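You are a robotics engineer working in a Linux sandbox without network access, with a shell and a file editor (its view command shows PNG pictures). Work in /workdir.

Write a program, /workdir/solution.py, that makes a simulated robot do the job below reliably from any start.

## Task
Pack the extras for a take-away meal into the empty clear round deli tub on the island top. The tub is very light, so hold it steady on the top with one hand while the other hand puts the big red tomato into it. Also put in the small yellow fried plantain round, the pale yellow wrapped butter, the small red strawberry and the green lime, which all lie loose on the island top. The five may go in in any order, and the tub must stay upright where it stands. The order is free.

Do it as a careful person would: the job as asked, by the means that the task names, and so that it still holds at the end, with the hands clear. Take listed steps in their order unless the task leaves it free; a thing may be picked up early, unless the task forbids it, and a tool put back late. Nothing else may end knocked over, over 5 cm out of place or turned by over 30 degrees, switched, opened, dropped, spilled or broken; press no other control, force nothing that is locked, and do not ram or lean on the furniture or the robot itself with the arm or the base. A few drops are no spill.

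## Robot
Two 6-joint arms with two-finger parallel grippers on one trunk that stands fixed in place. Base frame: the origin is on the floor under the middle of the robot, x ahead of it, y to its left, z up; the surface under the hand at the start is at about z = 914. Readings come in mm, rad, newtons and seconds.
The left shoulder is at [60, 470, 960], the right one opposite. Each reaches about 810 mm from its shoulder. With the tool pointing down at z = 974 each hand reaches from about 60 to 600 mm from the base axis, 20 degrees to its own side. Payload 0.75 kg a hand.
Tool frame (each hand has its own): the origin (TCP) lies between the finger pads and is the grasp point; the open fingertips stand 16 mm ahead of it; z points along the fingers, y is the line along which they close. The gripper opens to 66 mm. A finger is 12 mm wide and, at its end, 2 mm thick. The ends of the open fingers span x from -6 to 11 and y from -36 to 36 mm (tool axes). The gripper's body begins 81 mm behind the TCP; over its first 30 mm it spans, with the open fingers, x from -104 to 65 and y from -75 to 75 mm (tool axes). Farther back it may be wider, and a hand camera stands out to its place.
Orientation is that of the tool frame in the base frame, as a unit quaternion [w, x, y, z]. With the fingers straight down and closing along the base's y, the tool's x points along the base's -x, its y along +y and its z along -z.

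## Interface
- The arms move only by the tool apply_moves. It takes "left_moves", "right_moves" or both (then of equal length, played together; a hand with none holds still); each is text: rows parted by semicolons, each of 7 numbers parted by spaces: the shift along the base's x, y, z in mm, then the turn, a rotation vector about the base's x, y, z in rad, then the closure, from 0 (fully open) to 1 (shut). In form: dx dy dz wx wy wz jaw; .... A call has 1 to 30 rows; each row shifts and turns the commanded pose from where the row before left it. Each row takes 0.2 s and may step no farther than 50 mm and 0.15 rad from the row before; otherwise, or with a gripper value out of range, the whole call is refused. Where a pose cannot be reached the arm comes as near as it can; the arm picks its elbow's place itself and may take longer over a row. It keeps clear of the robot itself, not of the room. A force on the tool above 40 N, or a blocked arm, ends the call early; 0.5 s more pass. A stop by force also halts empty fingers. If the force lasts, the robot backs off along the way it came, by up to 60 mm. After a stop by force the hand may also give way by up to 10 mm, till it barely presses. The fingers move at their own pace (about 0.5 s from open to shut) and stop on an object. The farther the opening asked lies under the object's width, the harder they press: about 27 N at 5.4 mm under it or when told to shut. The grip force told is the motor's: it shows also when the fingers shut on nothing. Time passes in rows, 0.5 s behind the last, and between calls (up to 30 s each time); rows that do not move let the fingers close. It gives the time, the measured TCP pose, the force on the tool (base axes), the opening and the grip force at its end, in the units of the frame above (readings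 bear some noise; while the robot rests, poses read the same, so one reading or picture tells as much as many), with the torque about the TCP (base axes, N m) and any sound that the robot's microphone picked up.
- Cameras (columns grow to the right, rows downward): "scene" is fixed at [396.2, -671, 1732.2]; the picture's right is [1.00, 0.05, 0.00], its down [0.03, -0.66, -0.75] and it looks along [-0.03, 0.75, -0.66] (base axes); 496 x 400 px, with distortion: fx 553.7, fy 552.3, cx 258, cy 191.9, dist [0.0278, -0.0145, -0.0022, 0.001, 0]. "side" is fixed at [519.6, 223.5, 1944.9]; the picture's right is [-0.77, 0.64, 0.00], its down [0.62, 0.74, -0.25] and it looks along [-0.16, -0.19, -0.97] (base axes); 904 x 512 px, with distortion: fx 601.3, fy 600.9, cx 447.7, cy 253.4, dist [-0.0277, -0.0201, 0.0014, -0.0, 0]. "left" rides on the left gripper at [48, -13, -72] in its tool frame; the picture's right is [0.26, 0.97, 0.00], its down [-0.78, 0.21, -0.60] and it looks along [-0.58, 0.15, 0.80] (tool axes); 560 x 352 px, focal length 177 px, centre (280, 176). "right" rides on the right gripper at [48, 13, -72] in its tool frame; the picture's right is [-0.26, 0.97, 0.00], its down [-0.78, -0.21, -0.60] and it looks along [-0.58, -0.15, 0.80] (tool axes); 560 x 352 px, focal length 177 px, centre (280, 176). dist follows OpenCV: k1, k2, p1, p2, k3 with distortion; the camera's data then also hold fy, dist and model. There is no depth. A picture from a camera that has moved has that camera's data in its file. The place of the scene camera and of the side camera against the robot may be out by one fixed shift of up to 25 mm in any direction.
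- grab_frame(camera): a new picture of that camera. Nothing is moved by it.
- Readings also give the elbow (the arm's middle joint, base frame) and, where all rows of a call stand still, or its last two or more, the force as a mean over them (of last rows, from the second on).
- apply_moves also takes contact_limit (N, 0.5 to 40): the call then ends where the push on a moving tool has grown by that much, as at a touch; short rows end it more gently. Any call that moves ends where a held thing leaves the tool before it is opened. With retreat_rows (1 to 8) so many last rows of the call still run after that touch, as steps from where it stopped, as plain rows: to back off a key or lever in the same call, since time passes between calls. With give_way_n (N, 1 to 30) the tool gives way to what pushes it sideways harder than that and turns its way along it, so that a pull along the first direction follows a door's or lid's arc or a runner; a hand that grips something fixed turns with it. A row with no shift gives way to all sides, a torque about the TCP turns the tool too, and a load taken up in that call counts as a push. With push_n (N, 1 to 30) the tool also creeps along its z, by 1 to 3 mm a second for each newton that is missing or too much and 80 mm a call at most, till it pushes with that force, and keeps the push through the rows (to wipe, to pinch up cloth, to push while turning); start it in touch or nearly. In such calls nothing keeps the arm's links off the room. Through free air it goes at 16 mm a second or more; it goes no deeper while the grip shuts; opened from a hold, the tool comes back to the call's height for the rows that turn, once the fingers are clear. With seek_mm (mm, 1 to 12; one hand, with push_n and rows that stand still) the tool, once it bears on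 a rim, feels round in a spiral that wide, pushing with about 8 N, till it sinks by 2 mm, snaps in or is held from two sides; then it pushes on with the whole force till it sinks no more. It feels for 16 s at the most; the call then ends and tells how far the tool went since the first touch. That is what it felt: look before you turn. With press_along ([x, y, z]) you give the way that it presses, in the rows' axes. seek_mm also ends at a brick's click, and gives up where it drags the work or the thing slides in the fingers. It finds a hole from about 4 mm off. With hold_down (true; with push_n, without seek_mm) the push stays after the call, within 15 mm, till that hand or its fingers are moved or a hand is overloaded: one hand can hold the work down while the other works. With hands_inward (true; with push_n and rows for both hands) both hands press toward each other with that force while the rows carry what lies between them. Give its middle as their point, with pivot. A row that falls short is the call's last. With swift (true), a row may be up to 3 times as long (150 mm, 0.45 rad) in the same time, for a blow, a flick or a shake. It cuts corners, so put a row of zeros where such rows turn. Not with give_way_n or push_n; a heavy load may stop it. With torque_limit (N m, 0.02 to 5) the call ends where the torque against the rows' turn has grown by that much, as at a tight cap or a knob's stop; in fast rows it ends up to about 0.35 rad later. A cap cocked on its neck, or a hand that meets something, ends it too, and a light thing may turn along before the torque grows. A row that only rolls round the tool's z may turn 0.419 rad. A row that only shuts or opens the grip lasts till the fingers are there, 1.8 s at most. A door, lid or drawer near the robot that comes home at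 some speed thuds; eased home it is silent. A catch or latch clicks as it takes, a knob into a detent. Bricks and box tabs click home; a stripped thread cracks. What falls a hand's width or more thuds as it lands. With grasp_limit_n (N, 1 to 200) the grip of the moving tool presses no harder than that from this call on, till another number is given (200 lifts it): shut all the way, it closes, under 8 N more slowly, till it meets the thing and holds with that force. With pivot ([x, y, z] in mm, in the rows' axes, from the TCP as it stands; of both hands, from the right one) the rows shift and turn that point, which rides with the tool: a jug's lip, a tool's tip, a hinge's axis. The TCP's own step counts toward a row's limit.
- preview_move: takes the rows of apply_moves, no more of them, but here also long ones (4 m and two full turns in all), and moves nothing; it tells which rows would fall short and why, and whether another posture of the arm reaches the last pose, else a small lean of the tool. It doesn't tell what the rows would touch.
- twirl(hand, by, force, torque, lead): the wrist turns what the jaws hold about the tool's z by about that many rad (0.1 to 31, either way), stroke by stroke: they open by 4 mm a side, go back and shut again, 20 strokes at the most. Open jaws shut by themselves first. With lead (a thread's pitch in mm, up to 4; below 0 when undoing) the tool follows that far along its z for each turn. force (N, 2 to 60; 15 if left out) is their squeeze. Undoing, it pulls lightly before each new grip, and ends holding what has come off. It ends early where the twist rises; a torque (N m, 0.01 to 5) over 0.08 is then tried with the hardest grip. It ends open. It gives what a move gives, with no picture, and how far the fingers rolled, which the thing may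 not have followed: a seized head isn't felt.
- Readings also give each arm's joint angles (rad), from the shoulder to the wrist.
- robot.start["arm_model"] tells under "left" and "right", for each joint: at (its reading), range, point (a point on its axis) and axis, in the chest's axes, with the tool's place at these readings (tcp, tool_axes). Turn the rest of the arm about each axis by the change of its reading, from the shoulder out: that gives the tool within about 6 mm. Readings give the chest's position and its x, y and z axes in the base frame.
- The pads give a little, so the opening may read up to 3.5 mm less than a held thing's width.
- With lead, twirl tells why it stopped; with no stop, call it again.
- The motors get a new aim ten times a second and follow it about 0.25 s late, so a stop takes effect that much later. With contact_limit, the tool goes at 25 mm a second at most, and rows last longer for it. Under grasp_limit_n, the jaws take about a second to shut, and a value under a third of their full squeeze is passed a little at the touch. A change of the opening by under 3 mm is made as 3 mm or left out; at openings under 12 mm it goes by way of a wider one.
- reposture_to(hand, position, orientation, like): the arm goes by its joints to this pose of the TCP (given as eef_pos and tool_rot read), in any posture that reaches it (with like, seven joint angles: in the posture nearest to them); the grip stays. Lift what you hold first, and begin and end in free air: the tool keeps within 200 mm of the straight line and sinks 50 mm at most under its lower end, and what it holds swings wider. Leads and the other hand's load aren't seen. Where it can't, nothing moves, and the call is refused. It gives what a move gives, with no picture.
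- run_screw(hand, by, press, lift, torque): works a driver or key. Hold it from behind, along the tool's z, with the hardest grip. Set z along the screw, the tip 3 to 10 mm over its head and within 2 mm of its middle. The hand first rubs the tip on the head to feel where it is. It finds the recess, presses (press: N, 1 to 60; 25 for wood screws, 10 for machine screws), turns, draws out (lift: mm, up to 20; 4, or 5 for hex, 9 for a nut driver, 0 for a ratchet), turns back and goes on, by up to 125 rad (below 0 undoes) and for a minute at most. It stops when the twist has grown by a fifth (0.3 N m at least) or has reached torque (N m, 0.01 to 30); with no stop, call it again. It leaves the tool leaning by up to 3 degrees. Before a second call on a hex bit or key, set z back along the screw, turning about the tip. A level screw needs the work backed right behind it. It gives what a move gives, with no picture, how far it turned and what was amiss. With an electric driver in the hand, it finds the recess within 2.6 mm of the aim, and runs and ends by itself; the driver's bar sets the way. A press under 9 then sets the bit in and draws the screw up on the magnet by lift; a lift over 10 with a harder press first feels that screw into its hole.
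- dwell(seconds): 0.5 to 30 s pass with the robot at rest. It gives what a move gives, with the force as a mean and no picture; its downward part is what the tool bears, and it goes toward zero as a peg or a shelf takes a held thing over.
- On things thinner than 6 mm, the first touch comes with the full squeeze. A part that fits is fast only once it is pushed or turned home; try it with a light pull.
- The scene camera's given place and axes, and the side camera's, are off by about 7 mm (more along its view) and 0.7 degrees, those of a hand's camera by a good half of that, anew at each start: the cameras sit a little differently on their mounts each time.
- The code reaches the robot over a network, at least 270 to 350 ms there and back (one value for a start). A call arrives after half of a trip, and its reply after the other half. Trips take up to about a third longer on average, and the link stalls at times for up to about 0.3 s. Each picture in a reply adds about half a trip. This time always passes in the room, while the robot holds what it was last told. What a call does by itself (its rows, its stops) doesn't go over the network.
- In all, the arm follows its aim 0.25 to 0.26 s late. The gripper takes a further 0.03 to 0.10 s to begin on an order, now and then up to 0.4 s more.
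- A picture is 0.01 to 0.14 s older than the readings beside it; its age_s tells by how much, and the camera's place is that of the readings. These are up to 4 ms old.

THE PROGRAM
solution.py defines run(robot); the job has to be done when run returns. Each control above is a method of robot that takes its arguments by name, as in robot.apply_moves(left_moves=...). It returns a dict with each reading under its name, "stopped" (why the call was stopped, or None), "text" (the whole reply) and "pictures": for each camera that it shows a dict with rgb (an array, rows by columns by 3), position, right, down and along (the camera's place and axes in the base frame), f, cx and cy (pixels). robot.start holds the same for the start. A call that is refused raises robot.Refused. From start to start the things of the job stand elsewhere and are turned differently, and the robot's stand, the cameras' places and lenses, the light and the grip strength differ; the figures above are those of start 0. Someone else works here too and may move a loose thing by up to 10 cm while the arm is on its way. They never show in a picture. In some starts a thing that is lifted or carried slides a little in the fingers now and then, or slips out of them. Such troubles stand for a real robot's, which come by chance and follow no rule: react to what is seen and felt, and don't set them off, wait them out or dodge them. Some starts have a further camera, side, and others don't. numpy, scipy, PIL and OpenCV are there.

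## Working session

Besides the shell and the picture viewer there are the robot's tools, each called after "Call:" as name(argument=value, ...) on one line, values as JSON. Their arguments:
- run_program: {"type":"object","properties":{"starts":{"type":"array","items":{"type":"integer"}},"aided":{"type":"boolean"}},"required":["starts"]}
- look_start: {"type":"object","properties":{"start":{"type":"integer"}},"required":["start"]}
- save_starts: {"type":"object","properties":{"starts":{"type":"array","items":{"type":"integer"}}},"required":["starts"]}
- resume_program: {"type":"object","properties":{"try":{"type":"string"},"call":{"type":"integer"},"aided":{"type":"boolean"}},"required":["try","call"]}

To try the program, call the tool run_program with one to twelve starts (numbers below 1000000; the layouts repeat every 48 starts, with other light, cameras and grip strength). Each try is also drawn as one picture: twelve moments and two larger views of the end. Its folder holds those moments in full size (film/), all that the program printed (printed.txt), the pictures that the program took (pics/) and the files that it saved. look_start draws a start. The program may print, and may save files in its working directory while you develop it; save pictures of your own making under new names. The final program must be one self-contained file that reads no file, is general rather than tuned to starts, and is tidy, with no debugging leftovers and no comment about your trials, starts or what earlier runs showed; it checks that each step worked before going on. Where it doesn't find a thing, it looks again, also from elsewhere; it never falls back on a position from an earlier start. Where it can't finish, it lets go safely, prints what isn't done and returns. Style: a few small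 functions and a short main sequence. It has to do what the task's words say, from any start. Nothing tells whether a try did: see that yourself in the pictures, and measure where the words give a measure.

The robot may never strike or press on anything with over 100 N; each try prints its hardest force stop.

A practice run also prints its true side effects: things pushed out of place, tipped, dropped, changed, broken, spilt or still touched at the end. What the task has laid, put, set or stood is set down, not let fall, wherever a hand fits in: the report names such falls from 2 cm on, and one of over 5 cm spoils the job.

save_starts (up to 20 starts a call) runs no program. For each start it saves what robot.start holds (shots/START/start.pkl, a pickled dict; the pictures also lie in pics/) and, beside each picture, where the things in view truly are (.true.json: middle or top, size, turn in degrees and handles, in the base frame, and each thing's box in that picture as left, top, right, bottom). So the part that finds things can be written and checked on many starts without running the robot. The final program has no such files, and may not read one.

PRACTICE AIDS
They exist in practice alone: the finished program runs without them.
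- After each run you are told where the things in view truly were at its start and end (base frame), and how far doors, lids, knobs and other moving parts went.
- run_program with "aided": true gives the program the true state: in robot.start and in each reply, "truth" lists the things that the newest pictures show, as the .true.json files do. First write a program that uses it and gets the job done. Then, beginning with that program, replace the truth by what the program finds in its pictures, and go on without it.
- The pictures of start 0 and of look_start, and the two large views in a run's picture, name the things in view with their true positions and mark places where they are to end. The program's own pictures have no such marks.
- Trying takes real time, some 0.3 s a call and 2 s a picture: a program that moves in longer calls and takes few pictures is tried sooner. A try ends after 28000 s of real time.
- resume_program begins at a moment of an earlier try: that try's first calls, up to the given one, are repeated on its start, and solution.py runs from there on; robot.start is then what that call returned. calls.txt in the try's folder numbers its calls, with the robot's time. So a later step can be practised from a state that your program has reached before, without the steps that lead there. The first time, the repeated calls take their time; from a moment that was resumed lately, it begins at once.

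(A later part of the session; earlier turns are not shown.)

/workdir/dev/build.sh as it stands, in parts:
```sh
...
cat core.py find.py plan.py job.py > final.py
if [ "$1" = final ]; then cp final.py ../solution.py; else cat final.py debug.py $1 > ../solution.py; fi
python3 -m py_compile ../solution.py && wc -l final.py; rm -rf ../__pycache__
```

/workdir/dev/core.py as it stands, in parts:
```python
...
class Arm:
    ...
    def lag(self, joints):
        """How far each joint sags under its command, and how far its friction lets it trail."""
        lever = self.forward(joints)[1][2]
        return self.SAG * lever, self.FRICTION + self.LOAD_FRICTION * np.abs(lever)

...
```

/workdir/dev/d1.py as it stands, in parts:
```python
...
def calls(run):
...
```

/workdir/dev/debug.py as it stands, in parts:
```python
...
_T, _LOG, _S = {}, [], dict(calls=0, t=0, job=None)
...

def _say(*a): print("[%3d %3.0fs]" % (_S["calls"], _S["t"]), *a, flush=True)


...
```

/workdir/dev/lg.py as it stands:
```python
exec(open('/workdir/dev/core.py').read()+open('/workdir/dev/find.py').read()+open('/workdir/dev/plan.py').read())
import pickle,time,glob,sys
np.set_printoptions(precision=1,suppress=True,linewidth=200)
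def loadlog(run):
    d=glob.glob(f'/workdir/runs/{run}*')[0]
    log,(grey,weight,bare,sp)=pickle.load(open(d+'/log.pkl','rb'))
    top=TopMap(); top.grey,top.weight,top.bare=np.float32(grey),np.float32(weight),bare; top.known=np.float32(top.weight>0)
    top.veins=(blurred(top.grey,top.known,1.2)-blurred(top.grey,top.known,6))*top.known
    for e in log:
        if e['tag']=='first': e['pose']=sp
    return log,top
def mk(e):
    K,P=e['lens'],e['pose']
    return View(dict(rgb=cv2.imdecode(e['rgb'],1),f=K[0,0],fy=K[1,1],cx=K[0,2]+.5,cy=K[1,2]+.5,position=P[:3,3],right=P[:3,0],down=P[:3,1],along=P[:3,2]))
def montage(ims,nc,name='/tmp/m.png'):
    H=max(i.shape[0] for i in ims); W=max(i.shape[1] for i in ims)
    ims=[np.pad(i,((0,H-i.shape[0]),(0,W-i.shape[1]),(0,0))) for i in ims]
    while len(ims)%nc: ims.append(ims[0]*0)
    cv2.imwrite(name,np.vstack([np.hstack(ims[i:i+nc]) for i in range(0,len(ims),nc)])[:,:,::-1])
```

Call:
run_program(starts=[0,2,3,8,15,20,17,6], aided=true)

```text
start 0: the program ran to its end; ended at 46 s after 21 calls; force stops 0; side effects: berry is still touched; picture: runs/014_start0/film.png
truly, at the start (base frame, mm): empty deli tub middle [529.0, 170.0, 953.0], turned 136.0 degrees; tomato middle [384.0, 342.0, 938.0], turned 67.0 degrees; fried plantain round middle [392.0, 190.0, 928.0], turned -23.0 degrees; wrapped butter middle [456.0, 34.0, 945.0], turned 88.0 degrees; hulled strawberry middle [407.0, -147.0, 927.0], turned -29.0 degrees; lime middle [509.0, -140.0, 933.0], turned -121.0 degrees; lid middle [598.0, -475.0, 1032.0], turned 180.0 degrees; yogurt tub middle [598.0, -475.0, 974.0], turned 180.0 degrees; empty blue sachet middle [510.0, -665.0, 925.0], turned -150.0 degrees; lid middle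 [683.0, -393.0, 1113.0], turned -170.0 degrees; vacuum flask lid middle [684.0, -558.0, 1071.0], turned 155.0 degrees; folded salmon slice middle [517.0, -771.0, 981.0], turned 85.0 degrees; oil bottle middle [683.0, -393.0, 1016.0], turned -170.0 degrees; vacuum flask middle [685.0, -555.0, 989.0], turned 155.0 degrees; folded salmon slice middle [523.0, -788.0, 965.0], turned 116.0 degrees; folded salmon slice middle [441.0, -841.0, 981.0], turned 164.0 degrees
truly, at the end (base frame, mm): empty deli tub middle [529.0, 170.0, 953.0], turned 136.0 degrees; tomato middle [384.0, 342.0, 938.0], turned 67.0 degrees; fried plantain round middle [392.0, 190.0, 928.0], turned -23.0 degrees; wrapped butter middle [456.0, 34.0, 945.0], turned 88.0 degrees; hulled strawberry middle [407.0, -147.0, 928.0], turned -29.0 degrees; lime middle [509.0, -140.0, 933.0], turned -121.0 degrees; lid middle [598.0, -475.0, 1032.0], turned 180.0 degrees; yogurt tub middle [598.0, -475.0, 974.0], turned 180.0 degrees; probe thermometer on button middle [735.0, -247.0, 936.0], slid to -0.0 (shut 0.0, open 3.0); probe thermometer middle [825.0, -255.0, 923.0], turned -5.0 degrees; oil bottle middle [683.0, -393.0, 1016.0], turned -170.0 degrees; lid middle [683.0, -393.0, 1113.0], turned -170.0 degrees; empty blue sachet middle [510.0, -665.0, 925.0], turned -150.0 degrees; vacuum flask lid middle [684.0, -558.0, 1071.0], turned 155.0 degrees; cutlery top drawer middle [472.0, -545.0, 751.0], slid to 0.0 (shut 0.0, open 298.0); vacuum flask middle [685.0, -555.0, 989.0], turned 155.0 degrees
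truly, parts that move: lunch box drawer slides from 0 (shut) to 298 (open) mm: 0 at the start, 0 to 0 on the way, 0 at the end; kitchen scale tare button slides from 0 (shut) to 2 (open) mm: -0 at the start, -0 to -0 on the way, -0 at the end; probe thermometer on button slides from 0 (shut) to 3 (open) mm: -0 at the start, -0 to -0 on the way, -0 at the end; cutlery top drawer slides from 0 (shut) to 298 (open) mm: 0 at the start, 0 to 0 on the way, 0 at the end
[  2   2s]    look left jump [-7.2 15.5  6. ] [-2.9  0.1  2.7]
[  4   6s]    look left jump [ 2.5  0.1 -1.2] [0.5 0.7 0.5]
[  6   9s]    look left jump [-5.4  6.6  1.3] [ 0.   0.7 -0.3]
[  9  15s]    look right jump [-14.4   8.7   7.2] [-1.3 -0.1 -4. ]
[ 11  19s]    look right jump [ 5.3 -3.2 -1.7] [ 0.2 -0.3  0.4]
[ 13  22s]    look right jump [-2.8 -3.5  0.3] [-0.3 -0.  -0.4]
[ 14  25s]    tub moved 0.0 [-3.  1.] tilt (0, 136.0, [529.0, 170.0, 953.0]) ['9.6/9.6', '5.6/5.6', '5.0/5.0', '3.4/4.1', '-0.0/5.0', '5.1/6.9', '0.0/3.9']
[ 14  25s] tub [526. 171.] err [-3.  1.] tilt 0 | stra e[-0. -1. -2.] | toma e[-4. -3.  0.] | butt e[-4. -0. -5.] | lime e[1. 1. 1.] | plan e[-3. -1. -0.]
[ 14  25s] == pack strawberry
[ 14  25s] -- pick left strawberry
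[ 16  36s]    look left jump [ 3.5  0.7 -6.6] [ 0.7 -0.2  0.9]
[ 17  36s]    follow strawberry moved 0.8 agree 0.90 [-0.2 -0.1 -1.9]
[ 18  39s]      moved err [ 1.7 -0.5  3.5] slack [ 1.  1. -1. -1.  1.  1.]
[ 19  40s]      moved err [-0.4  1.4 -7.9] slack [ 1.  0.  1. -1. -1.  1.]
[ 20  42s]      moved err [0.4 0.3 0.4] slack [ 1.  0.  1. -1. -1.  1.]
[ 20  42s]    lowered left [-121.9 -314.4   21.3] ang [ 26. -36. -54.] err [0.4 0.3 0.4] [-0.   0.   0.1] F 25
Traceback (most recent call last):
  File "solution.py", line 1107, in run
    _plain_run(_Robot(robot))
    ~~~~~~~~~~^^^^^^^^^^^^^^^
  File "solution.py", line 988, in run
    if not attempt(job.pack, food):
           ~~~~~~~^^^^^^^^^^^^^^^^
  File "solution.py", line 977, in attempt
    step(*arguments)
    ~~~~^^^^^^^^^^^^
  File "solution.py", line 1054, in call
    result = plain(*a, **k)
  File "solution.py", line 949, in pack
    self.pick(arm, food)
    ~~~~~~~~~^^^^^^^^^^^
  File "solution.py", line 1054, in call
    result = plain(*a, **k)
  File "solution.py", line 855, in pick
    arm.open_to(0)
    ~~~~~~~~~~~^^^
  File "solution.py", line 1055, in call
    if after: after(result, *a, **k)
              ~~~~~^^^^^^^^^^^^^^^^^
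  File "solution.py", line 1090, in <lambda>
    _wrap(Arm, "open_to", after=lambda r, arm, w: w < 66 and _say("   jaw", arm.side, "%.1f" % w, "->", arm.width, arm.reply[arm.side + "_grasp_force"]))
                                                                                                                   ^^^^^^^^^
AttributeError: 'Arm' object has no attribute 'reply'

[ 21  46s] end; cpu 12 real 82

start 2: the program ran to its end; ended at 44 s after 22 calls; force stops 0; side effects: berry is still touched; picture: runs/014_start2/film.png
truly, at the start (base frame, mm): empty deli tub middle [444.0, 72.0, 953.0], turned 37.0 degrees; tomato middle [374.0, 337.0, 938.0], turned -173.0 degrees; fried plantain round middle [292.0, 125.0, 928.0], turned 158.0 degrees; wrapped butter middle [343.0, -70.0, 945.0], turned -46.0 degrees; hulled strawberry middle [544.0, -149.0, 927.0], turned 125.0 degrees; lime middle [465.0, -211.0, 933.0], turned 51.0 degrees; lid middle [633.0, -343.0, 1113.0], turned -170.0 degrees; lunch box drawer middle [423.0, 85.0, 768.0], slid to 0.0 (shut 0.0, open 298.0); lid middle [548.0, -425.0, 1032.0], turned 180.0 degrees
truly, at the end (base frame, mm): empty deli tub middle [444.0, 72.0, 953.0], turned 37.0 degrees; tomato middle [374.0, 337.0, 938.0], turned -173.0 degrees; fried plantain round middle [292.0, 125.0, 928.0], turned 158.0 degrees; wrapped butter middle [343.0, -70.0, 945.0], turned -46.0 degrees; hulled strawberry middle [545.0, -147.0, 928.0], turned 125.0 degrees; lime middle [465.0, -211.0, 933.0], turned 51.0 degrees; probe thermometer on button middle [720.0, -225.0, 936.0], slid to -0.0 (shut 0.0, open 3.0); probe thermometer middle [810.0, -233.0, 923.0], turned -5.0 degrees; oil bottle middle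 [633.0, -343.0, 1016.0], turned -170.0 degrees; yogurt tub middle [548.0, -425.0, 974.0], turned 180.0 degrees; lid middle [633.0, -343.0, 1113.0], turned -170.0 degrees; lid middle [548.0, -425.0, 1032.0], turned 180.0 degrees; measuring jug middle [896.0, -103.0, 989.0], turned -80.0 degrees; kitchen scale tare button middle [594.0, 505.0, 933.0], slid to -0.0 (shut 0.0, open 2.0); vacuum flask middle [635.0, -505.0, 989.0], turned 155.0 degrees; vacuum flask lid middle [633.0, -508.0, 1071.0], turned 155.0 degrees
truly, parts that move: lunch box drawer slides from 0 (shut) to 298 (open) mm: 0 at the start, 0 to 0 on the way, 0 at the end; kitchen scale tare button slides from 0 (shut) to 2 (open) mm: -0 at the start, -0 to -0 on the way, -0 at the end; probe thermometer on button slides from 0 (shut) to 3 (open) mm: -0 at the start, -0 to -0 on the way, -0 at the end; cutlery top drawer slides from 0 (shut) to 298 (open) mm: 0 at the start, 0 to 0 on the way, 0 at the end
[  2   2s]    look left jump [-23.4   2.1   3. ] [-2.2 -0.3 -1.7]
[  4   5s]    look left jump [ 2.9  1.3 -1.1] [-0.1  1.1  0.5]
[  6   9s]    look left jump [-7.2  3.5  1.8] [ 0.1  0.6 -0.5]
[  9  13s]    look right jump [-25.1  -1.9   1.7] [ 0.3 -1.6 -0.5]
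[ 11  17s]    look right jump [5.1 3.6 0.5] [ 0.3  0.2 -0. ]
[ 13  20s]    look right jump [-2.8 -6.8  0.2] [ 0.5  0.5 -0. ]
[ 14  23s]    tub moved 0.0 [-1.  1.] tilt (0, 37.0, [444.0, 72.0, 953.0]) ['6.1/6.4', '4.7/5.1', '3.1/3.1', '2.8/4.3', '0.6/3.1', '3.8/4.7', '4.6/5.0']
[ 14  23s] tub [443.  73.] err [-1.  1.] tilt 0 | stra e[ 0.  1. -1.] | toma e[-1.  1.  1.] | butt e[-1.  0. -6.] | lime e[-2. -0.  1.] | plan e[-2. -1.  1.]
[ 14  23s] == pack strawberry
[ 14  23s] -- pick right strawberry
[ 17  34s]    look right jump [1.3 2.8 0.9] [-0.4 -0.4  0.1]
[ 18  34s]    follow strawberry moved 1.0 agree 0.80 [-0.6  0.9 -1.1]
[ 19  37s]      moved err [ 0.6 -1.5  0.3] slack [-1.   1.   1.   0.8  1.   1. ]
[ 20  39s]      moved err [ 1.4 -1.7 -2. ] slack [ 0.   0.   1.   0.2 -1.   1. ]
[ 21  40s]      moved err [0.9 1.4 3.8] slack [ 1.   0.   1.  -0.5 -1.   1. ]
[ 21  40s]    lowered right [ 100.1 -221.1   22.2] ang [13.  0.  0.] err [0.9 1.4 3.8] [ 0.2 -0.3  0.1] F 15
Traceback (most recent call last):
  File "solution.py", line 1107, in run
    _plain_run(_Robot(robot))
    ~~~~~~~~~~^^^^^^^^^^^^^^^
  File "solution.py", line 988, in run
    if not attempt(job.pack, food):
           ~~~~~~~^^^^^^^^^^^^^^^^
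  File "solution.py", line 977, in attempt
    step(*arguments)
    ~~~~^^^^^^^^^^^^
  File "solution.py", line 1054, in call
    result = plain(*a, **k)
  File "solution.py", line 947, in pack
    self.pick(partner, food)
    ~~~~~~~~~^^^^^^^^^^^^^^^
  File "solution.py", line 1054, in call
    result = plain(*a, **k)
  File "solution.py", line 855, in pick
    arm.open_to(0)
    ~~~~~~~~~~~^^^
  File "solution.py", line 1055, in call
    if after: after(result, *a, **k)
              ~~~~~^^^^^^^^^^^^^^^^^
  File "solution.py", line 1090, in <lambda>
    _wrap(Arm, "open_to", after=lambda r, arm, w: w < 66 and _say("   jaw", arm.side, "%.1f" % w, "->", arm.width, arm.reply[arm.side + "_grasp_force"]))
                                                                                                                   ^^^^^^^^^
AttributeError: 'Arm' object has no attribute 'reply'

[ 22  44s] end; cpu 12 real 86

start 3: the program ran to its end; ended at 42 s after 21 calls; force stops 0; side effects: berry is still touched; picture: runs/014_start3/film.png
truly, at the start (base frame, mm): empty deli tub middle [510.0, 131.0, 953.0], turned -134.0 degrees; tomato middle [342.0, 245.0, 938.0], turned 150.0 degrees; fried plantain round middle [368.0, 31.0, 928.0], turned 30.0 degrees; wrapped butter middle [501.0, -34.0, 945.0], turned -83.0 degrees; hulled strawberry middle [567.0, -121.0, 927.0], turned -97.0 degrees; lime middle [427.0, -341.0, 933.0], turned 134.0 degrees
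truly, at the end (base frame, mm): empty deli tub middle [510.0, 131.0, 953.0], turned -134.0 degrees; tomato middle [342.0, 245.0, 938.0], turned 150.0 degrees; fried plantain round middle [368.0, 31.0, 928.0], turned 30.0 degrees; wrapped butter middle [501.0, -34.0, 945.0], turned -83.0 degrees; hulled strawberry middle [567.0, -120.0, 928.0], turned -97.0 degrees; lime middle [427.0, -341.0, 933.0], turned 134.0 degrees; lunch box drawer middle [473.0, -15.0, 768.0], slid to 0.0 (shut 0.0, open 298.0); probe thermometer on button middle [722.0, -297.0, 936.0], slid to -0.0 (shut 0.0, open 3.0); probe thermometer middle [812.0, -305.0, 923.0], turned -5.0 degrees; measuring jug middle [898.0, -176.0, 989.0], turned -80.0 degrees; oil bottle middle [683.0, -443.0, 1016.0], turned -170.0 degrees; lid middle [683.0, -443.0, 1113.0], turned -170.0 degrees; egg middle [902.0, 84.0, 945.0], turned -174.0 degrees; kitchen scale tare button middle [644.0, 405.0, 933.0], slid to -0.0 (shut 0.0, open 2.0); yogurt tub middle [598.0, -525.0, 974.0], turned 180.0 degrees; egg tray middle [922.0, 80.0, 931.0], turned -180.0 degrees
truly, parts that move: lunch box drawer slides from 0 (shut) to 298 (open) mm: 0 at the start, 0 to 0 on the way, 0 at the end; kitchen scale tare button slides from 0 (shut) to 2 (open) mm: -0 at the start, -0 to -0 on the way, -0 at the end; probe thermometer on button slides from 0 (shut) to 3 (open) mm: -0 at the start, -0 to -0 on the way, -0 at the end
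[  2   2s]    look left jump [-0.  -3.5 -0.8] [-0.1  0.2 -1.7]
[  4   5s]    look left jump [1.  1.6 1. ] [-0.1  0.1  0. ]
[  6   9s]    look left jump [-5.6 -0.5  0.6] [ 0.6  0.4 -0.4]
[  9  13s]    look right jump [-1.7 -3.2 -0.9] [-2.8 -0.5  4.6]
[ 11  16s]    look right jump [4.3 2.1 0.6] [ 0.3 -0.8  0.4]
[ 13  20s]    look right jump [ 0.  -0.1 -2.2] [ 0.2 -0.4 -0.3]
[ 14  22s]    tub moved 0.0 [-1.  0.] tilt (0, -134.0, [510.0, 131.0, 953.0]) ['6.7/6.9', '8.4/8.5', '4.9/5.8', '1.5/5.8', '0.0/4.7', '6.4/7.7', '0.0/3.9']
[ 14  22s] tub [509. 131.] err [-1.  0.] tilt 0 | stra e[ 1. -0. -1.] | toma e[ 0. -2.  1.] | butt e[-4.  1. -5.] | lime e[ 3. -3.  1.] | plan e[-0. -1.  0.]
[ 14  22s] == pack strawberry
[ 14  22s] -- pick right strawberry
[ 16  32s]    look right jump [0.2 2.  3.2] [ 0.4 -0.2  0.7]
[ 17  32s]    follow strawberry moved 1.2 agree 0.88 [-0.3 -0.6 -1.1]
[ 18  35s]      moved err [ 1.4  0.3 -0.2] slack [ 1.   1.  -0.1 -1.   1.   1. ]
[ 19  36s]      moved err [ 0.4  0.6 -0.1] slack [ 0.8  0.   1.  -0.2 -1.   1. ]
[ 20  38s]      moved err [0.6 1.7 4.9] slack [ 0.3  0.   1.   0.3 -1.   0.9]
[ 20  38s]    lowered right [  56.  -253.    22.5] ang [22.  6. 16.] err [0.6 1.7 4.9] [ 0.  -0.1 -0.1] F 15
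Traceback (most recent call last):
  File "solution.py", line 1107, in run
    _plain_run(_Robot(robot))
    ~~~~~~~~~~^^^^^^^^^^^^^^^
  File "solution.py", line 988, in run
    if not attempt(job.pack, food):
           ~~~~~~~^^^^^^^^^^^^^^^^
  File "solution.py", line 977, in attempt
    step(*arguments)
    ~~~~^^^^^^^^^^^^
  File "solution.py", line 1054, in call
    result = plain(*a, **k)
  File "solution.py", line 947, in pack
    self.pick(partner, food)
    ~~~~~~~~~^^^^^^^^^^^^^^^
  File "solution.py", line 1054, in call
    result = plain(*a, **k)
  File "solution.py", line 855, in pick
    arm.open_to(0)
    ~~~~~~~~~~~^^^
  File "solution.py", line 1055, in call
    if after: after(result, *a, **k)
              ~~~~~^^^^^^^^^^^^^^^^^
  File "solution.py", line 1090, in <lambda>
    _wrap(Arm, "open_to", after=lambda r, arm, w: w < 66 and _say("   jaw", arm.side, "%.1f" % w, "->", arm.width, arm.reply[arm.side + "_grasp_force"]))
                                                                                                                   ^^^^^^^^^
AttributeError: 'Arm' object has no attribute 'reply'

[ 21  42s] end; cpu 11 real 75

start 8: the program ran to its end; ended at 42 s after 21 calls; force stops 0; side effects: berry is still touched; picture: runs/014_start8/film.png
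truly, at the start (base frame, mm): empty deli tub middle [518.0, 38.0, 953.0], turned 122.0 degrees; tomato middle [425.0, 186.0, 938.0], turned 141.0 degrees; fried plantain round middle [399.0, -55.0, 928.0], turned -70.0 degrees; wrapped butter middle [474.0, -172.0, 945.0], turned 54.0 degrees; hulled strawberry middle [640.0, -236.0, 927.0], turned -99.0 degrees; lime middle [392.0, -313.0, 933.0], turned -39.0 degrees; kitchen timer start button middle [616.0, 631.0, 948.0], slid to -0.0 (shut 0.0, open 3.0); kitchen timer dial middle [630.0, 668.0, 954.0], turned to 0.0 degrees (shut 0.0, open 270.0); lunch box drawer middle [473.0, -115.0, 768.0], slid to 0.0 (shut 0.0, open 298.0)
truly, at the end (base frame, mm): empty deli tub middle [518.0, 38.0, 953.0], turned 122.0 degrees; tomato middle [425.0, 186.0, 938.0], turned 141.0 degrees; fried plantain round middle [399.0, -55.0, 928.0], turned -70.0 degrees; wrapped butter middle [474.0, -172.0, 945.0], turned 54.0 degrees; hulled strawberry middle [640.0, -236.0, 928.0], turned -99.0 degrees; lime middle [392.0, -313.0, 933.0], turned -39.0 degrees; probe thermometer on button middle [715.0, -397.0, 936.0], slid to -0.0 (shut 0.0, open 3.0); probe thermometer middle [805.0, -405.0, 923.0], turned -5.0 degrees; lunch box drawer middle [473.0, -115.0, 768.0], slid to 0.0 (shut 0.0, open 298.0); measuring jug middle [891.0, -276.0, 989.0], turned -80.0 degrees; oil bottle middle [683.0, -543.0, 1016.0], turned -170.0 degrees; egg middle [895.0, -16.0, 945.0], turned -174.0 degrees; egg tray middle [915.0, -20.0, 931.0], turned -180.0 degrees; egg middle [948.0, -67.0, 945.0], turned -178.0 degrees; lid middle [683.0, -543.0, 1113.0], turned -170.0 degrees; egg middle [887.0, 38.0, 946.0], turned -180.0 degrees
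truly, parts that move: kitchen timer start button slides from 0 (shut) to 3 (open) mm: -0 at the start, -0 to -0 on the way, -0 at the end; kitchen timer dial turns from 0 (shut) to 270 (open) degrees: 0 at the start, 0 to 0 on the way, 0 at the end; lunch box drawer slides from 0 (shut) to 298 (open) mm: 0 at the start, 0 to 0 on the way, 0 at the end; kitchen scale tare button slides from 0 (shut) to 2 (open) mm: -0 at the start, -0 to -0 on the way, -0 at the end; probe thermometer on button slides from 0 (shut) to 3 (open) mm: -0 at the start, -0 to -0 on the way, -0 at the end
[  2   4s]    look left jump [-20.1   4.6  -0.3] [-2.   0.4  3.7]
[  4   7s]    look left jump [-0.4 -1.1 -1.2] [0.2 0.4 0. ]
[  6  10s]    look left jump [-3.1  0.2  0.9] [ 0.4  0.9 -0. ]
[  9  14s]    look right jump [-22.2   3.5  -4.6] [ 1.9 -2.2 -1.7]
[ 11  17s]    look right jump [ 0.5 -0.3  1.5] [ 0.   0.8 -0.3]
[ 13  21s]    look right jump [-1.3 -1.9 -1.7] [0.3 0.8 0.4]
[ 14  23s]    tub moved 0.0 [-2. -3.] tilt (0, 122.0, [518.0, 38.0, 953.0]) ['11.0/11.2', '9.0/9.1', '7.8/8.8', '0.0/5.0', '6.6/6.6', '8.8/9.9', '0.0/3.2']
[ 14  23s] tub [516.  35.] err [-2. -3.] tilt 0 | stra e[-1. -1. -2.] | toma e[-1. -5. -0.] | butt e[-3. -0. -5.] | lime e[ 0. -2.  1.] | plan e[-1. -3. -0.]
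[ 14  23s] == pack strawberry
[ 14  23s] -- pick right strawberry
[ 16  33s]    look right jump [0.7 1.3 0.3] [-0.6 -0.5 -1.1]
[ 17  33s]    follow strawberry moved 0.9 agree 0.89 [-1.4 -1.3 -1.3]
[ 18  36s]      moved err [-0.3 -0.6 -6.6] slack [ 1.   1.   1.  -1.   0.5  1. ]
[ 19  37s]      moved err [1.1 0.8 1.1] slack [ 1.   0.   1.  -0.9 -1.   1. ]
[ 20  38s]      moved err [ 0.7  0.4 -1.2] slack [ 1.   0.   1.  -1.  -1.   0.7]
[ 20  38s]    lowered right [ 120.7 -272.3   22.5] ang [24. -0. -0.] err [ 0.7  0.4 -1.2] [-0.4  0.6 -0.1] F 22
Traceback (most recent call last):
  File "solution.py", line 1107, in run
    _plain_run(_Robot(robot))
    ~~~~~~~~~~^^^^^^^^^^^^^^^
  File "solution.py", line 988, in run
    if not attempt(job.pack, food):
           ~~~~~~~^^^^^^^^^^^^^^^^
  File "solution.py", line 977, in attempt
    step(*arguments)
    ~~~~^^^^^^^^^^^^
  File "solution.py", line 1054, in call
    result = plain(*a, **k)
  File "solution.py", line 947, in pack
    self.pick(partner, food)
    ~~~~~~~~~^^^^^^^^^^^^^^^
  File "solution.py", line 1054, in call
    result = plain(*a, **k)
  File "solution.py", line 855, in pick
    arm.open_to(0)
    ~~~~~~~~~~~^^^
  File "solution.py", line 1055, in call
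    if after: after(result, *a, **k)
              ~~~~~^^^^^^^^^^^^^^^^^
  File "solution.py", line 1090, in <lambda>
    _wrap(Arm, "open_to", after=lambda r, arm, w: w < 66 and _say("   jaw", arm.side, "%.1f" % w, "->", arm.width, arm.reply[arm.side + "_grasp_force"]))
                                                                                                                   ^^^^^^^^^
AttributeError: 'Arm' object has no attribute 'reply'

[ 21  42s] end; cpu 12 real 78

start 15: the program ran to its end; ended at 40 s after 21 calls; force stops 0; side effects: berry is still touched; picture: runs/014_start15/film.png
truly, at the start (base frame, mm): empty deli tub middle [465.0, 122.0, 953.0], turned -33.0 degrees; tomato middle [316.0, 62.0, 938.0], turned 0.0 degrees; fried plantain round middle [342.0, -20.0, 928.0], turned -102.0 degrees; wrapped butter middle [353.0, -181.0, 945.0], turned -57.0 degrees; hulled strawberry middle [467.0, -252.0, 927.0], turned 166.0 degrees; lime middle [455.0, -182.0, 933.0], turned -174.0 degrees; lid middle [633.0, -443.0, 1113.0], turned -170.0 degrees; lid middle [548.0, -525.0, 1032.0], turned 180.0 degrees
truly, at the end (base frame, mm): empty deli tub middle [465.0, 122.0, 953.0], turned -33.0 degrees; tomato middle [316.0, 62.0, 938.0], turned 0.0 degrees; fried plantain round middle [342.0, -20.0, 928.0], turned -102.0 degrees; wrapped butter middle [353.0, -181.0, 945.0], turned -57.0 degrees; hulled strawberry middle [467.0, -251.0, 928.0], turned 166.0 degrees; lime middle [455.0, -182.0, 933.0], turned -174.0 degrees; probe thermometer on button middle [674.0, -298.0, 936.0], slid to -0.0 (shut 0.0, open 3.0); probe thermometer middle [764.0, -306.0, 923.0], turned -5.0 degrees; oil bottle middle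 [633.0, -443.0, 1016.0], turned -170.0 degrees; yogurt tub middle [548.0, -525.0, 974.0], turned 180.0 degrees; lunch box drawer middle [423.0, -15.0, 768.0], slid to 0.0 (shut 0.0, open 298.0); lid middle [548.0, -525.0, 1032.0], turned 180.0 degrees; lid middle [633.0, -443.0, 1113.0], turned -170.0 degrees; kitchen scale tare button middle [594.0, 405.0, 933.0], slid to -0.0 (shut 0.0, open 2.0); vacuum flask middle [635.0, -605.0, 989.0], turned 155.0 degrees; vacuum flask lid middle [633.0, -608.0, 1071.0], turned 155.0 degrees
truly, parts that move: lunch box drawer slides from 0 (shut) to 298 (open) mm: 0 at the start, 0 to 0 on the way, 0 at the end; kitchen scale tare button slides from 0 (shut) to 2 (open) mm: -0 at the start, -0 to -0 on the way, -0 at the end; probe thermometer on button slides from 0 (shut) to 3 (open) mm: -0 at the start, -0 to -0 on the way, -0 at the end; cutlery top drawer slides from 0 (shut) to 298 (open) mm: 0 at the start, 0 to 0 on the way, 0 at the end
[  2   2s]    look left jump [ 8.8  3.1 -6.6] [-0.6  1.7  2.9]
[  4   5s]    look left jump [ 0.9 -1.7  0.5] [ 0.4  0.1 -0.4]
[  6   8s]    look left jump [-3.  -3.2  0.6] [ 1.  -0.1  0.3]
[  9  12s]    look right jump [ 7.6  2.6 -4.3] [-1.1 -0.1  2.5]
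[ 11  15s]    look right jump [-0.2 -0.5  0.5] [ 0.2 -0.3  0.4]
[ 13  19s]    look right jump [0.5 5.1 0.1] [-0.1  0.2  0.1]
[ 14  21s]    tub moved 0.0 [-2. -3.] tilt (0, -33.0, [465.0, 122.0, 953.0]) ['11.7/12.6', '9.7/10.8', '11.1/12.8', '1.2/3.1', '0.0/2.9', '9.2/10.2', '-0.0/3.2']
[ 14  21s] tub [463. 119.] err [-2. -3.] tilt 0 | stra e[-1. -1. -1.] | toma e[-3. -4.  1.] | butt e[-2. -1. -5.] | lime e[ 1. -3.  1.] | plan e[-1. -4.  1.]
[ 14  21s] == pack strawberry
[ 14  21s] -- pick right strawberry
[ 16  30s]    look right jump [ 0.1 -0.3  0.1] [ 0.   0.6 -0.4]
[ 17  30s]    follow strawberry moved 0.9 agree 0.89 [-1.  -0.6 -0.9]
[ 18  34s]      moved err [ 2.   0.1 -2. ] slack [ 1.  1.  1. -1. -1.  1.]
[ 19  35s]      moved err [ 0.2 -0.1  1.5] slack [ 1.   0.   1.  -0.5 -1.   0.4]
[ 20  36s]      moved err [0.3 1.1 0.2] slack [ 1.   0.   1.  -0.3 -1.  -0.9]
[ 20  36s]    lowered right [   4.7 -372.4   21.2] ang [ -3.   1. -24.] err [0.3 1.1 0.2] [-0.5  0.6  0.1] F 10
Traceback (most recent call last):
  File "solution.py", line 1107, in run
    _plain_run(_Robot(robot))
    ~~~~~~~~~~^^^^^^^^^^^^^^^
  File "solution.py", line 988, in run
    if not attempt(job.pack, food):
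           ~~~~~~~^^^^^^^^^^^^^^^^
  File "solution.py", line 977, in attempt
    step(*arguments)
    ~~~~^^^^^^^^^^^^
  File "solution.py", line 1054, in call
    result = plain(*a, **k)
  File "solution.py", line 947, in pack
    self.pick(partner, food)
    ~~~~~~~~~^^^^^^^^^^^^^^^
  File "solution.py", line 1054, in call
    result = plain(*a, **k)
  File "solution.py", line 855, in pick
    arm.open_to(0)
    ~~~~~~~~~~~^^^
  File "solution.py", line 1055, in call
    if after: after(result, *a, **k)
              ~~~~~^^^^^^^^^^^^^^^^^
  File "solution.py", line 1090, in <lambda>
    _wrap(Arm, "open_to", after=lambda r, arm, w: w < 66 and _say("   jaw", arm.side, "%.1f" % w, "->", arm.width, arm.reply[arm.side + "_grasp_force"]))
                                                                                                                   ^^^^^^^^^
AttributeError: 'Arm' object has no attribute 'reply'

[ 21  40s] end; cpu 12 real 74

start 20: the program ran to its end; ended at 43 s after 21 calls; force stops 0; side effects: berry is still touched; picture: runs/014_start20/film.png
truly, at the start (base frame, mm): empty deli tub middle [584.0, 32.0, 953.0], turned -118.0 degrees; tomato middle [387.0, 107.0, 938.0], turned 15.0 degrees; fried plantain round middle [526.0, -81.0, 928.0], turned -164.0 degrees; wrapped butter middle [426.0, -318.0, 945.0], turned 127.0 degrees; hulled strawberry middle [701.0, -197.0, 927.0], turned -132.0 degrees; lime middle [479.0, -208.0, 933.0], turned -21.0 degrees
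truly, at the end (base frame, mm): empty deli tub middle [584.0, 32.0, 953.0], turned -118.0 degrees; tomato middle [387.0, 107.0, 938.0], turned 15.0 degrees; fried plantain round middle [526.0, -81.0, 928.0], turned -164.0 degrees; wrapped butter middle [426.0, -318.0, 945.0], turned 127.0 degrees; hulled strawberry middle [701.0, -198.0, 928.0], turned -132.0 degrees; lime middle [479.0, -208.0, 933.0], turned -21.0 degrees; probe thermometer on button middle [820.0, -396.0, 936.0], slid to -0.0 (shut 0.0, open 3.0); probe thermometer middle [910.0, -404.0, 923.0], turned -5.0 degrees; lunch box drawer middle [523.0, -65.0, 768.0], slid to 0.0 (shut 0.0, open 298.0); oil bottle middle [733.0, -493.0, 1016.0], turned -170.0 degrees; measuring jug middle [996.0, -274.0, 989.0], turned -80.0 degrees; egg middle [1000.0, -15.0, 945.0], turned -174.0 degrees; egg tray middle [1020.0, -18.0, 931.0], turned -180.0 degrees; egg middle [1053.0, -66.0, 945.0], turned -178.0 degrees; egg middle [992.0, 39.0, 946.0], turned -180.0 degrees; yogurt tub middle [648.0, -575.0, 974.0], turned 180.0 degrees
truly, parts that move: kitchen scale tare button slides from 0 (shut) to 2 (open) mm: -0 at the start, -0 to -0 on the way, -0 at the end; lunch box drawer slides from 0 (shut) to 298 (open) mm: 0 at the start, 0 to 0 on the way, 0 at the end; probe thermometer on button slides from 0 (shut) to 3 (open) mm: -0 at the start, -0 to -0 on the way, -0 at the end
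[  2   4s]    look left jump [-25.6 -11.9   8.4] [ 1.9 -0.2 -1.7]
[  4   7s]    look left jump [ 7.2  0.9 -2.1] [-0.7 -0.4 -0.4]
[  6  11s]    look left jump [-5.1  3.7 -1.8] [-0.1 -0.1  0.2]
[  9  15s]    look right jump [-26.6 -12.8   5.7] [ 1.5 -2.1  2.2]
[ 11  18s]    look right jump [ 7.1 -0.9  1. ] [-0.   0.4 -0.5]
[ 13  21s]    look right jump [ -4.9 -11.6  -1.8] [-0.   0.1  0.2]
[ 14  24s]    tub moved 0.0 [ 2. -2.] tilt (0, -118.0, [584.0, 32.0, 953.0]) ['7.1/7.5', '0.2/6.4', '6.0/6.2', '0.0/5.4', '0.9/6.5', '6.3/6.3', '0.0/5.4']
[ 14  24s] tub [586.  30.] err [ 2. -2.] tilt 0 | stra e[ 5. -3. -2.] | toma e[ 1. -3.  0.] | butt e[-0. -1. -5.] | lime e[ 1. -2.  1.] | plan e[ 2. -3. -1.]
[ 14  24s] == pack strawberry
[ 14  24s] -- pick right strawberry
[ 16  34s]    look right jump [3.6 0.4 2.2] [-0.5  0.3 -0.7]
[ 17  34s]    follow strawberry moved 0.8 agree 0.90 [ 4.5 -2.8 -1.4]
[ 18  37s]      moved err [ 3.4 -1.5 -1.1] slack [ 1.  1. -1. -1.  1.  1.]
[ 19  38s]      moved err [-1.5  0.7 -5.5] slack [ 1.  0.  1. -1. -1.  1.]
[ 20  39s]      moved err [ 0.1 -0.3  1.6] slack [-0.4  0.   1.   1.  -1.  -1. ]
[ 20  39s]    lowered right [ 115.3 -231.1   21.5] ang [41. 12. 16.] err [ 0.1 -0.3  1.6] [-0.4  0.7  0. ] F 7
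Traceback (most recent call last):
  File "solution.py", line 1107, in run
    _plain_run(_Robot(robot))
    ~~~~~~~~~~^^^^^^^^^^^^^^^
  File "solution.py", line 988, in run
    if not attempt(job.pack, food):
           ~~~~~~~^^^^^^^^^^^^^^^^
  File "solution.py", line 977, in attempt
    step(*arguments)
    ~~~~^^^^^^^^^^^^
  File "solution.py", line 1054, in call
    result = plain(*a, **k)
  File "solution.py", line 947, in pack
    self.pick(partner, food)
    ~~~~~~~~~^^^^^^^^^^^^^^^
  File "solution.py", line 1054, in call
    result = plain(*a, **k)
  File "solution.py", line 855, in pick
    arm.open_to(0)
    ~~~~~~~~~~~^^^
  File "solution.py", line 1055, in call
    if after: after(result, *a, **k)
              ~~~~~^^^^^^^^^^^^^^^^^
  File "solution.py", line 1090, in <lambda>
    _wrap(Arm, "open_to", after=lambda r, arm, w: w < 66 and _say("   jaw", arm.side, "%.1f" % w, "->", arm.width, arm.reply[arm.side + "_grasp_force"]))
                                                                                                                   ^^^^^^^^^
AttributeError: 'Arm' object has no attribute 'reply'

[ 21  43s] end; cpu 12 real 79

start 17: the program ran to its end; ended at 46 s after 22 calls; force stops 0; side effects: berry is still touched; picture: runs/014_start17/film.png
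truly, at the start (base frame, mm): empty deli tub middle [465.0, 191.0, 953.0], turned 124.0 degrees; tomato middle [323.0, 314.0, 938.0], turned 120.0 degrees; fried plantain round middle [295.0, 71.0, 928.0], turned 63.0 degrees; wrapped butter middle [439.0, -51.0, 945.0], turned 164.0 degrees; hulled strawberry middle [583.0, 67.0, 927.0], turned -162.0 degrees; lime middle [444.0, -187.0, 933.0], turned -5.0 degrees; lid middle [548.0, -375.0, 1032.0], turned 180.0 degrees; empty blue sachet middle [460.0, -565.0, 925.0], turned -150.0 degrees; folded salmon slice middle [411.0, -698.0, 979.0], turned 163.0 degrees; folded salmon slice middle [467.0, -671.0, 981.0], turned 85.0 degrees; yogurt tub middle [548.0, -375.0, 974.0], turned 180.0 degrees; folded salmon slice middle [445.0, -709.0, 987.0], turned 108.0 degrees; folded salmon slice middle [422.0, -702.0, 956.0], turned 127.0 degrees; folded salmon slice middle [391.0, -741.0, 981.0], turned 164.0 degrees; folded salmon slice middle [473.0, -688.0, 965.0], turned 116.0 degrees; vacuum flask lid middle [634.0, -458.0, 1071.0], turned 155.0 degrees
truly, at the end (base frame, mm): empty deli tub middle [465.0, 191.0, 953.0], turned 124.0 degrees; tomato middle [323.0, 314.0, 938.0], turned 120.0 degrees; fried plantain round middle [295.0, 71.0, 928.0], turned 63.0 degrees; wrapped butter middle [439.0, -51.0, 945.0], turned 164.0 degrees; hulled strawberry middle [581.0, 64.0, 928.0], turned -161.0 degrees; lime middle [444.0, -187.0, 933.0], turned -5.0 degrees; lid middle [548.0, -375.0, 1032.0], turned 180.0 degrees; probe thermometer on button middle [720.0, -183.0, 936.0], slid to -0.0 (shut 0.0, open 3.0); empty blue sachet middle [460.0, -565.0, 925.0], turned -150.0 degrees; yogurt tub middle [548.0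, -375.0, 974.0], turned 180.0 degrees; probe thermometer middle [810.0, -191.0, 923.0], turned -5.0 degrees; folded salmon slice middle [411.0, -698.0, 979.0], turned 163.0 degrees; folded salmon slice middle [467.0, -671.0, 981.0], turned 85.0 degrees; egg middle [900.0, 198.0, 945.0], turned -174.0 degrees; vacuum flask lid middle [634.0, -458.0, 1071.0], turned 155.0 degrees; folded salmon slice middle [422.0, -702.0, 956.0], turned 127.0 degrees
truly, parts that move: lunch box drawer slides from 0 (shut) to 298 (open) mm: 0 at the start, 0 to 0 on the way, 0 at the end; probe thermometer on button slides from 0 (shut) to 3 (open) mm: -0 at the start, -0 to -0 on the way, -0 at the end
[  2   2s]    look left jump [-30.    8.3   3.9] [2.1 1.2 2.1]
[  4   5s]    look left jump [ 5.4  0.4 -1. ] [ 0.3 -0.4 -0.6]
[  6   9s]    look left jump [-2.2  1.3  1.1] [ 0.3 -0.4  0.4]
[  9  15s]    look right jump [-21.7   2.1   3.8] [ 2.4 -0.5  3.1]
[ 11  18s]    look right jump [ 0.5 -0.5 -1.4] [-0.   1.  -0.6]
[ 13  22s]    look right jump [-5.7 -4.7 -0.3] [-0.   1.1  0.3]
[ 14  24s]    tub moved 0.0 [ 1. -4.] tilt (0, 124.0, [465.0, 191.0, 953.0]) ['5.8/6.6', '3.3/3.4', '2.7/3.5', '4.4/4.8', '-0.1/3.3', '2.6/4.5', '1.0/5.9']
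[ 14  24s] tub [466. 187.] err [ 1. -4.] tilt 0 | stra e[-1. -5. -2.] | toma e[ 3. -5. -0.] | butt e[-4. -3. -6.] | lime e[-5. -1.  1.] | plan e[-0. -2.  0.]
[ 14  24s] == pack strawberry
[ 14  24s] -- pick left strawberry
[ 17  36s]    look left jump [ 0.2 -4.5  3.7] [-0.5 -1.8 -1.1]
[ 18  36s]    follow strawberry moved 0.6 agree 0.89 [-0.9 -5.1 -1.5]
[ 19  39s]      moved err [ -0.9   2.2 -10.1] slack [-1.  1.  1.  1.  1. -1.]
[ 20  40s]      moved err [4.  1.  4.5] slack [ 0.1  0.   1.  -1.  -1.   1. ]
[ 21  42s]      moved err [-1.2 -2.2  1. ] slack [ 1.  0.  1.  1. -1. -0.]
[ 21  42s]    lowered left [ 113.8 -123.1   22.3] ang [ 25. -21. -41.] err [-1.2 -2.2  1. ] [-0.  -0.  -0.2] F 23
Traceback (most recent call last):
  File "solution.py", line 1107, in run
    _plain_run(_Robot(robot))
    ~~~~~~~~~~^^^^^^^^^^^^^^^
  File "solution.py", line 988, in run
    if not attempt(job.pack, food):
           ~~~~~~~^^^^^^^^^^^^^^^^
  File "solution.py", line 977, in attempt
    step(*arguments)
    ~~~~^^^^^^^^^^^^
  File "solution.py", line 1054, in call
    result = plain(*a, **k)
  File "solution.py", line 949, in pack
    self.pick(arm, food)
    ~~~~~~~~~^^^^^^^^^^^
  File "solution.py", line 1054, in call
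    result = plain(*a, **k)
  File "solution.py", line 855, in pick
    arm.open_to(0)
    ~~~~~~~~~~~^^^
  File "solution.py", line 1055, in call
    if after: after(result, *a, **k)
              ~~~~~^^^^^^^^^^^^^^^^^
  File "solution.py", line 1090, in <lambda>
    _wrap(Arm, "open_to", after=lambda r, arm, w: w < 66 and _say("   jaw", arm.side, "%.1f" % w, "->", arm.width, arm.reply[arm.side + "_grasp_force"]))
                                                                                                                   ^^^^^^^^^
AttributeError: 'Arm' object has no attribute 'reply'

[ 22  46s] end; cpu 12 real 87

start 6: the program ran to its end; ended at 42 s after 21 calls; force stops 0; side effects: berry is still touched; picture: runs/014_start6/film.png
truly, at the start (base frame, mm): empty deli tub middle [518.0, 3.0, 953.0], turned -60.0 degrees; tomato middle [501.0, 150.0, 938.0], turned 100.0 degrees; fried plantain round middle [329.0, -104.0, 928.0], turned -15.0 degrees; wrapped butter middle [412.0, -161.0, 945.0], turned 8.0 degrees; hulled strawberry middle [508.0, -173.0, 927.0], turned -89.0 degrees; lime middle [344.0, -273.0, 933.0], turned 4.0 degrees; kitchen scale tare button middle [644.0, 405.0, 933.0], slid to -0.0 (shut 0.0, open 2.0)
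truly, at the end (base frame, mm): empty deli tub middle [518.0, 3.0, 953.0], turned -60.0 degrees; tomato middle [501.0, 150.0, 938.0], turned 100.0 degrees; fried plantain round middle [329.0, -104.0, 928.0], turned -15.0 degrees; wrapped butter middle [412.0, -161.0, 945.0], turned 8.0 degrees; hulled strawberry middle [508.0, -174.0, 928.0], turned -88.0 degrees; lime middle [344.0, -273.0, 933.0], turned 4.0 degrees; lunch box drawer middle [473.0, -15.0, 768.0], slid to 0.0 (shut 0.0, open 298.0); probe thermometer on button middle [770.0, -357.0, 936.0], slid to -0.0 (shut 0.0, open 3.0); oil bottle middle [683.0, -443.0, 1016.0], turned -170.0 degrees; probe thermometer middle [860.0, -365.0, 923.0], turned -5.0 degrees; yogurt tub middle [598.0, -525.0, 974.0], turned 180.0 degrees; lid middle [683.0, -443.0, 1113.0], turned -170.0 degrees; lid middle [598.0, -525.0, 1032.0], turned 180.0 degrees; kitchen scale tare button middle [644.0, 405.0, 933.0], slid to -0.0 (shut 0.0, open 2.0)
truly, parts that move: kitchen scale tare button slides from 0 (shut) to 2 (open) mm: -0 at the start, -0 to -0 on the way, -0 at the end; lunch box drawer slides from 0 (shut) to 298 (open) mm: 0 at the start, 0 to 0 on the way, 0 at the end; probe thermometer on button slides from 0 (shut) to 3 (open) mm: -0 at the start, -0 to -0 on the way, -0 at the end
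[  2   4s]    look left jump [-4.   0.4  5.6] [1. 4. 1.]
[  4   7s]    look left jump [ 3.   2.4 -3.5] [ 0.6 -0.5 -1. ]
[  6  10s]    look left jump [-3.2 -2.3  2.5] [ 1.1 -0.3  0.7]
[  9  14s]    look right jump [-4.2 -7.9  8.8] [ 0.6 -1.1 -1.7]
[ 11  18s]    look right jump [ 2.  -3.1  0.7] [ 0.1  0.2 -0.6]
[ 13  21s]    look right jump [-1.9 -8.  -2.7] [0.4 0.5 0.4]
[ 14  24s]    tub moved 0.0 [-3. -1.] tilt (0, -60.0, [518.0, 3.0, 953.0]) ['6.9/7.5', '3.7/5.8', '6.2/6.4', '0.0/3.7', '1.8/5.4', '1.2/3.3', '0.0/5.3']
[ 14  24s] tub [515.   2.] err [-3. -1.] tilt 0 | stra e[-2. -1. -2.] | toma e[-2. -5. -0.] | butt e[-4. -1. -6.] | lime e[-2.  1.  1.] | plan e[-1. -2. -0.]
[ 14  24s] == pack strawberry
[ 14  24s] -- pick right strawberry
[ 16  33s]    look right jump [-0.6  2.  -0.3] [-0.2 -1.  -0.2]
[ 17  33s]    follow strawberry moved 0.6 agree 0.90 [-2.5 -0.7 -1.6]
[ 18  36s]      moved err [ 2.8 -0.9 -2.8] slack [-1.  1.  1.  1. -1. -1.]
[ 19  38s]      moved err [0.  0.2 0.8] slack [ 0.5  0.   1.   0.8 -1.   0.3]
[ 20  39s]      moved err [-1.  -0.2 -0. ] slack [ 0.9  0.   1.  -0.8 -1.   1. ]
[ 20  39s]    lowered right [  -8.  -175.7   21. ] ang [0. 0. 0.] err [-1.  -0.2 -0. ] [-0.5  0.3 -0.4] F 15
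Traceback (most recent call last):
  File "solution.py", line 1107, in run
    _plain_run(_Robot(robot))
    ~~~~~~~~~~^^^^^^^^^^^^^^^
  File "solution.py", line 988, in run
    if not attempt(job.pack, food):
           ~~~~~~~^^^^^^^^^^^^^^^^
  File "solution.py", line 977, in attempt
    step(*arguments)
    ~~~~^^^^^^^^^^^^
  File "solution.py", line 1054, in call
    result = plain(*a, **k)
  File "solution.py", line 949, in pack
    self.pick(arm, food)
    ~~~~~~~~~^^^^^^^^^^^
  File "solution.py", line 1054, in call
    result = plain(*a, **k)
  File "solution.py", line 855, in pick
    arm.open_to(0)
    ~~~~~~~~~~~^^^
  File "solution.py", line 1055, in call
    if after: after(result, *a, **k)
              ~~~~~^^^^^^^^^^^^^^^^^
  File "solution.py", line 1090, in <lambda>
    _wrap(Arm, "open_to", after=lambda r, arm, w: w < 66 and _say("   jaw", arm.side, "%.1f" % w, "->", arm.width, arm.reply[arm.side + "_grasp_force"]))
                                                                                                                   ^^^^^^^^^
AttributeError: 'Arm' object has no attribute 'reply'

[ 21  42s] end; cpu 11 real 79
```

```bash
cd /workdir/dev; python3 - <<'EOF'
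s=open('debug.py').read()
s=s.replace('arm.reply[arm.side + "_grasp_force"]','_CALLS[-1][2][arm.side + "_grasp_force"]')
s=s.replace('''def _say(*a): print("[%3d %3.0fs]" % (_S["calls"], _S["t"]), *a, flush=True)''','''_OUT = open("log.txt", "w")
_print = print


def _say(*a): _print("[%3d %3.0fs]" % (_S["calls"], _S["t"]), *a, flush=True, file=_OUT)


def print(*a):
    _say("PRINT", *a); _print("[%d]" % _S["calls"], *[str(x)[-400:] for x in a])''')
open('debug.py','w').write(s)
EOF
cat > d7.py <<'EOF'
exec(open('d1.py').read().split("if __name__")[0])
np.set_printoptions(precision=0)
for run in sys.argv[1:]:
    print(run)
    for c in [c for c in calls(run) if np.abs(c['rows'][:,:6]).max()>0][-3:]:
        a=c['arm']; sag,band=a.lag(c['q']); d=c['path'][-1]-c['q']
        I=[1,2,4]
        print('%3d %s n%2d span %3.0f'%(c['i'],c['side'][0],len(c['rows']),c['span']),'dcmd',1000*(c['path'][-1]-c['path'][0])[I],'dq',1000*(c['q']-c['q0'])[I],'defl',1000*d[I],'tau',np.round(10*c['tau'][I]),'band',1000*band[I],'lever',c['J'][2][I])
EOF
python3 d7.py 014_start0 014_start2 014_start3 014_start8 014_start20 014_start17
```

```text
014_start0
 18 l n 3 span 580 dcmd [ 62. -10.  25.] dq [57. -7.  6.] defl [ 20. -49.  28.] tau [20. 50. 37.] band [24. 11.  6.] lever [-704. -443. -142.]
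 19 l n 3 span 572 dcmd [-24. 102. -91.] dq [  5.  89. -83.] defl [-10. -36.  20.] tau [-21. -53. -35.] band [24. 11.  6.] lever [-701. -439. -140.]
 20 l n 1 span 572 dcmd [ -0.   6. -17.] dq [ 2. -1. -8.] defl [-12. -29.  11.] tau [-19. -51. -34.] band [24. 11.  6.] lever [-702. -440. -141.]
014_start2
 19 r n 3 span 578 dcmd [64. 34. 21.] dq [56. 27.  3.] defl [ 38. -60.  38.] tau [-27. -22. -10.] band [20. 10.  6.] lever [-577. -334.  -34.]
 20 r n 3 span 572 dcmd [-23.  72. -81.] dq [  6.  62. -64.] defl [  9. -50.  22.] tau [-25. -57. -43.] band [20. 10.  6.] lever [-578. -334.  -33.]
 21 r n 2 span 571 dcmd [ -0.  21. -20.] dq [ -1.  11. -18.] defl [ 11. -40.  19.] tau [-24. -40. -27.] band [20. 10.  6.] lever [-579. -335.  -35.]
014_start3
 18 r n 3 span 580 dcmd [87. -8. 32.] dq [83. -8. 12.] defl [ 37. -61.  29.] tau [ 8. 35. 32.] band [21. 10.  6.] lever [-613. -363.  -63.]
 19 r n 2 span 574 dcmd [-23.  78. -69.] dq [ -0.  66. -61.] defl [ 15. -49.  22.] tau [-36. -57. -38.] band [21. 10.  6.] lever [-612. -363.  -62.]
 20 r n 2 span 573 dcmd [ -0.  26. -24.] dq [ -1.  12. -17.] defl [ 15. -36.  16.] tau [-34. -44. -26.] band [21. 10.  6.] lever [-613. -364.  -63.]
014_start8
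 18 r n 3 span 580 dcmd [58. 47.  2.] dq [65. 31. -4.] defl [ 22. -45.  24.] tau [34. 64. 49.] band [22. 10.  6.] lever [-620. -370.  -69.]
 19 r n 2 span 576 dcmd [-23.  48. -57.] dq [  3.  36. -45.] defl [ -4. -34.  12.] tau [-23. -52. -40.] band [22. 10.  6.] lever [-622. -371.  -70.]
 20 r n 2 span 573 dcmd [ -0.  30. -24.] dq [  0.  34. -32.] defl [ -5. -37.  20.] tau [-24. -52. -39.] band [22. 10.  6.] lever [-621. -370.  -70.]
014_start20
 18 r n 3 span 582 dcmd [ 73. -17.  46.] dq [ 80. -26.  34.] defl [ 14. -32.   7.] tau [35. 74. 55.] band [24. 11.  6.] lever [-694. -432. -131.]
 19 r n 2 span 575 dcmd [-23.  79. -58.] dq [ -1.  78. -61.] defl [ -8. -31.  11.] tau [-15. -51. -38.] band [24. 11.  6.] lever [-690. -428. -128.]
 20 r n 1 span 575 dcmd [ -0.  13. -24.] dq [ 2.  1. -9.] defl [-10. -19.  -4.] tau [ -8. -15.  -9.] band [24. 11.  6.] lever [-692. -429. -129.]
014_start17
 19 l n 4 span 579 dcmd [90. 31. 20.] dq [90. 38.  0.] defl [ 15. -42.  15.] tau [45. 82. 60.] band [23. 11.  6.] lever [-655. -399.  -99.]
 20 l n 2 span 576 dcmd [-23.  39. -64.] dq [ -1.  30. -59.] defl [ -7. -33.  10.] tau [-26. -57. -41.] band [23. 11.  6.] lever [-659. -404. -105.]
 21 l n 3 span 572 dcmd [ -0.  38. -27.] dq [ -4.  44. -36.] defl [ -3. -38.  18.] tau [-31. -59. -40.] band [23. 11.  6.] lever [-657. -403. -104.]
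```

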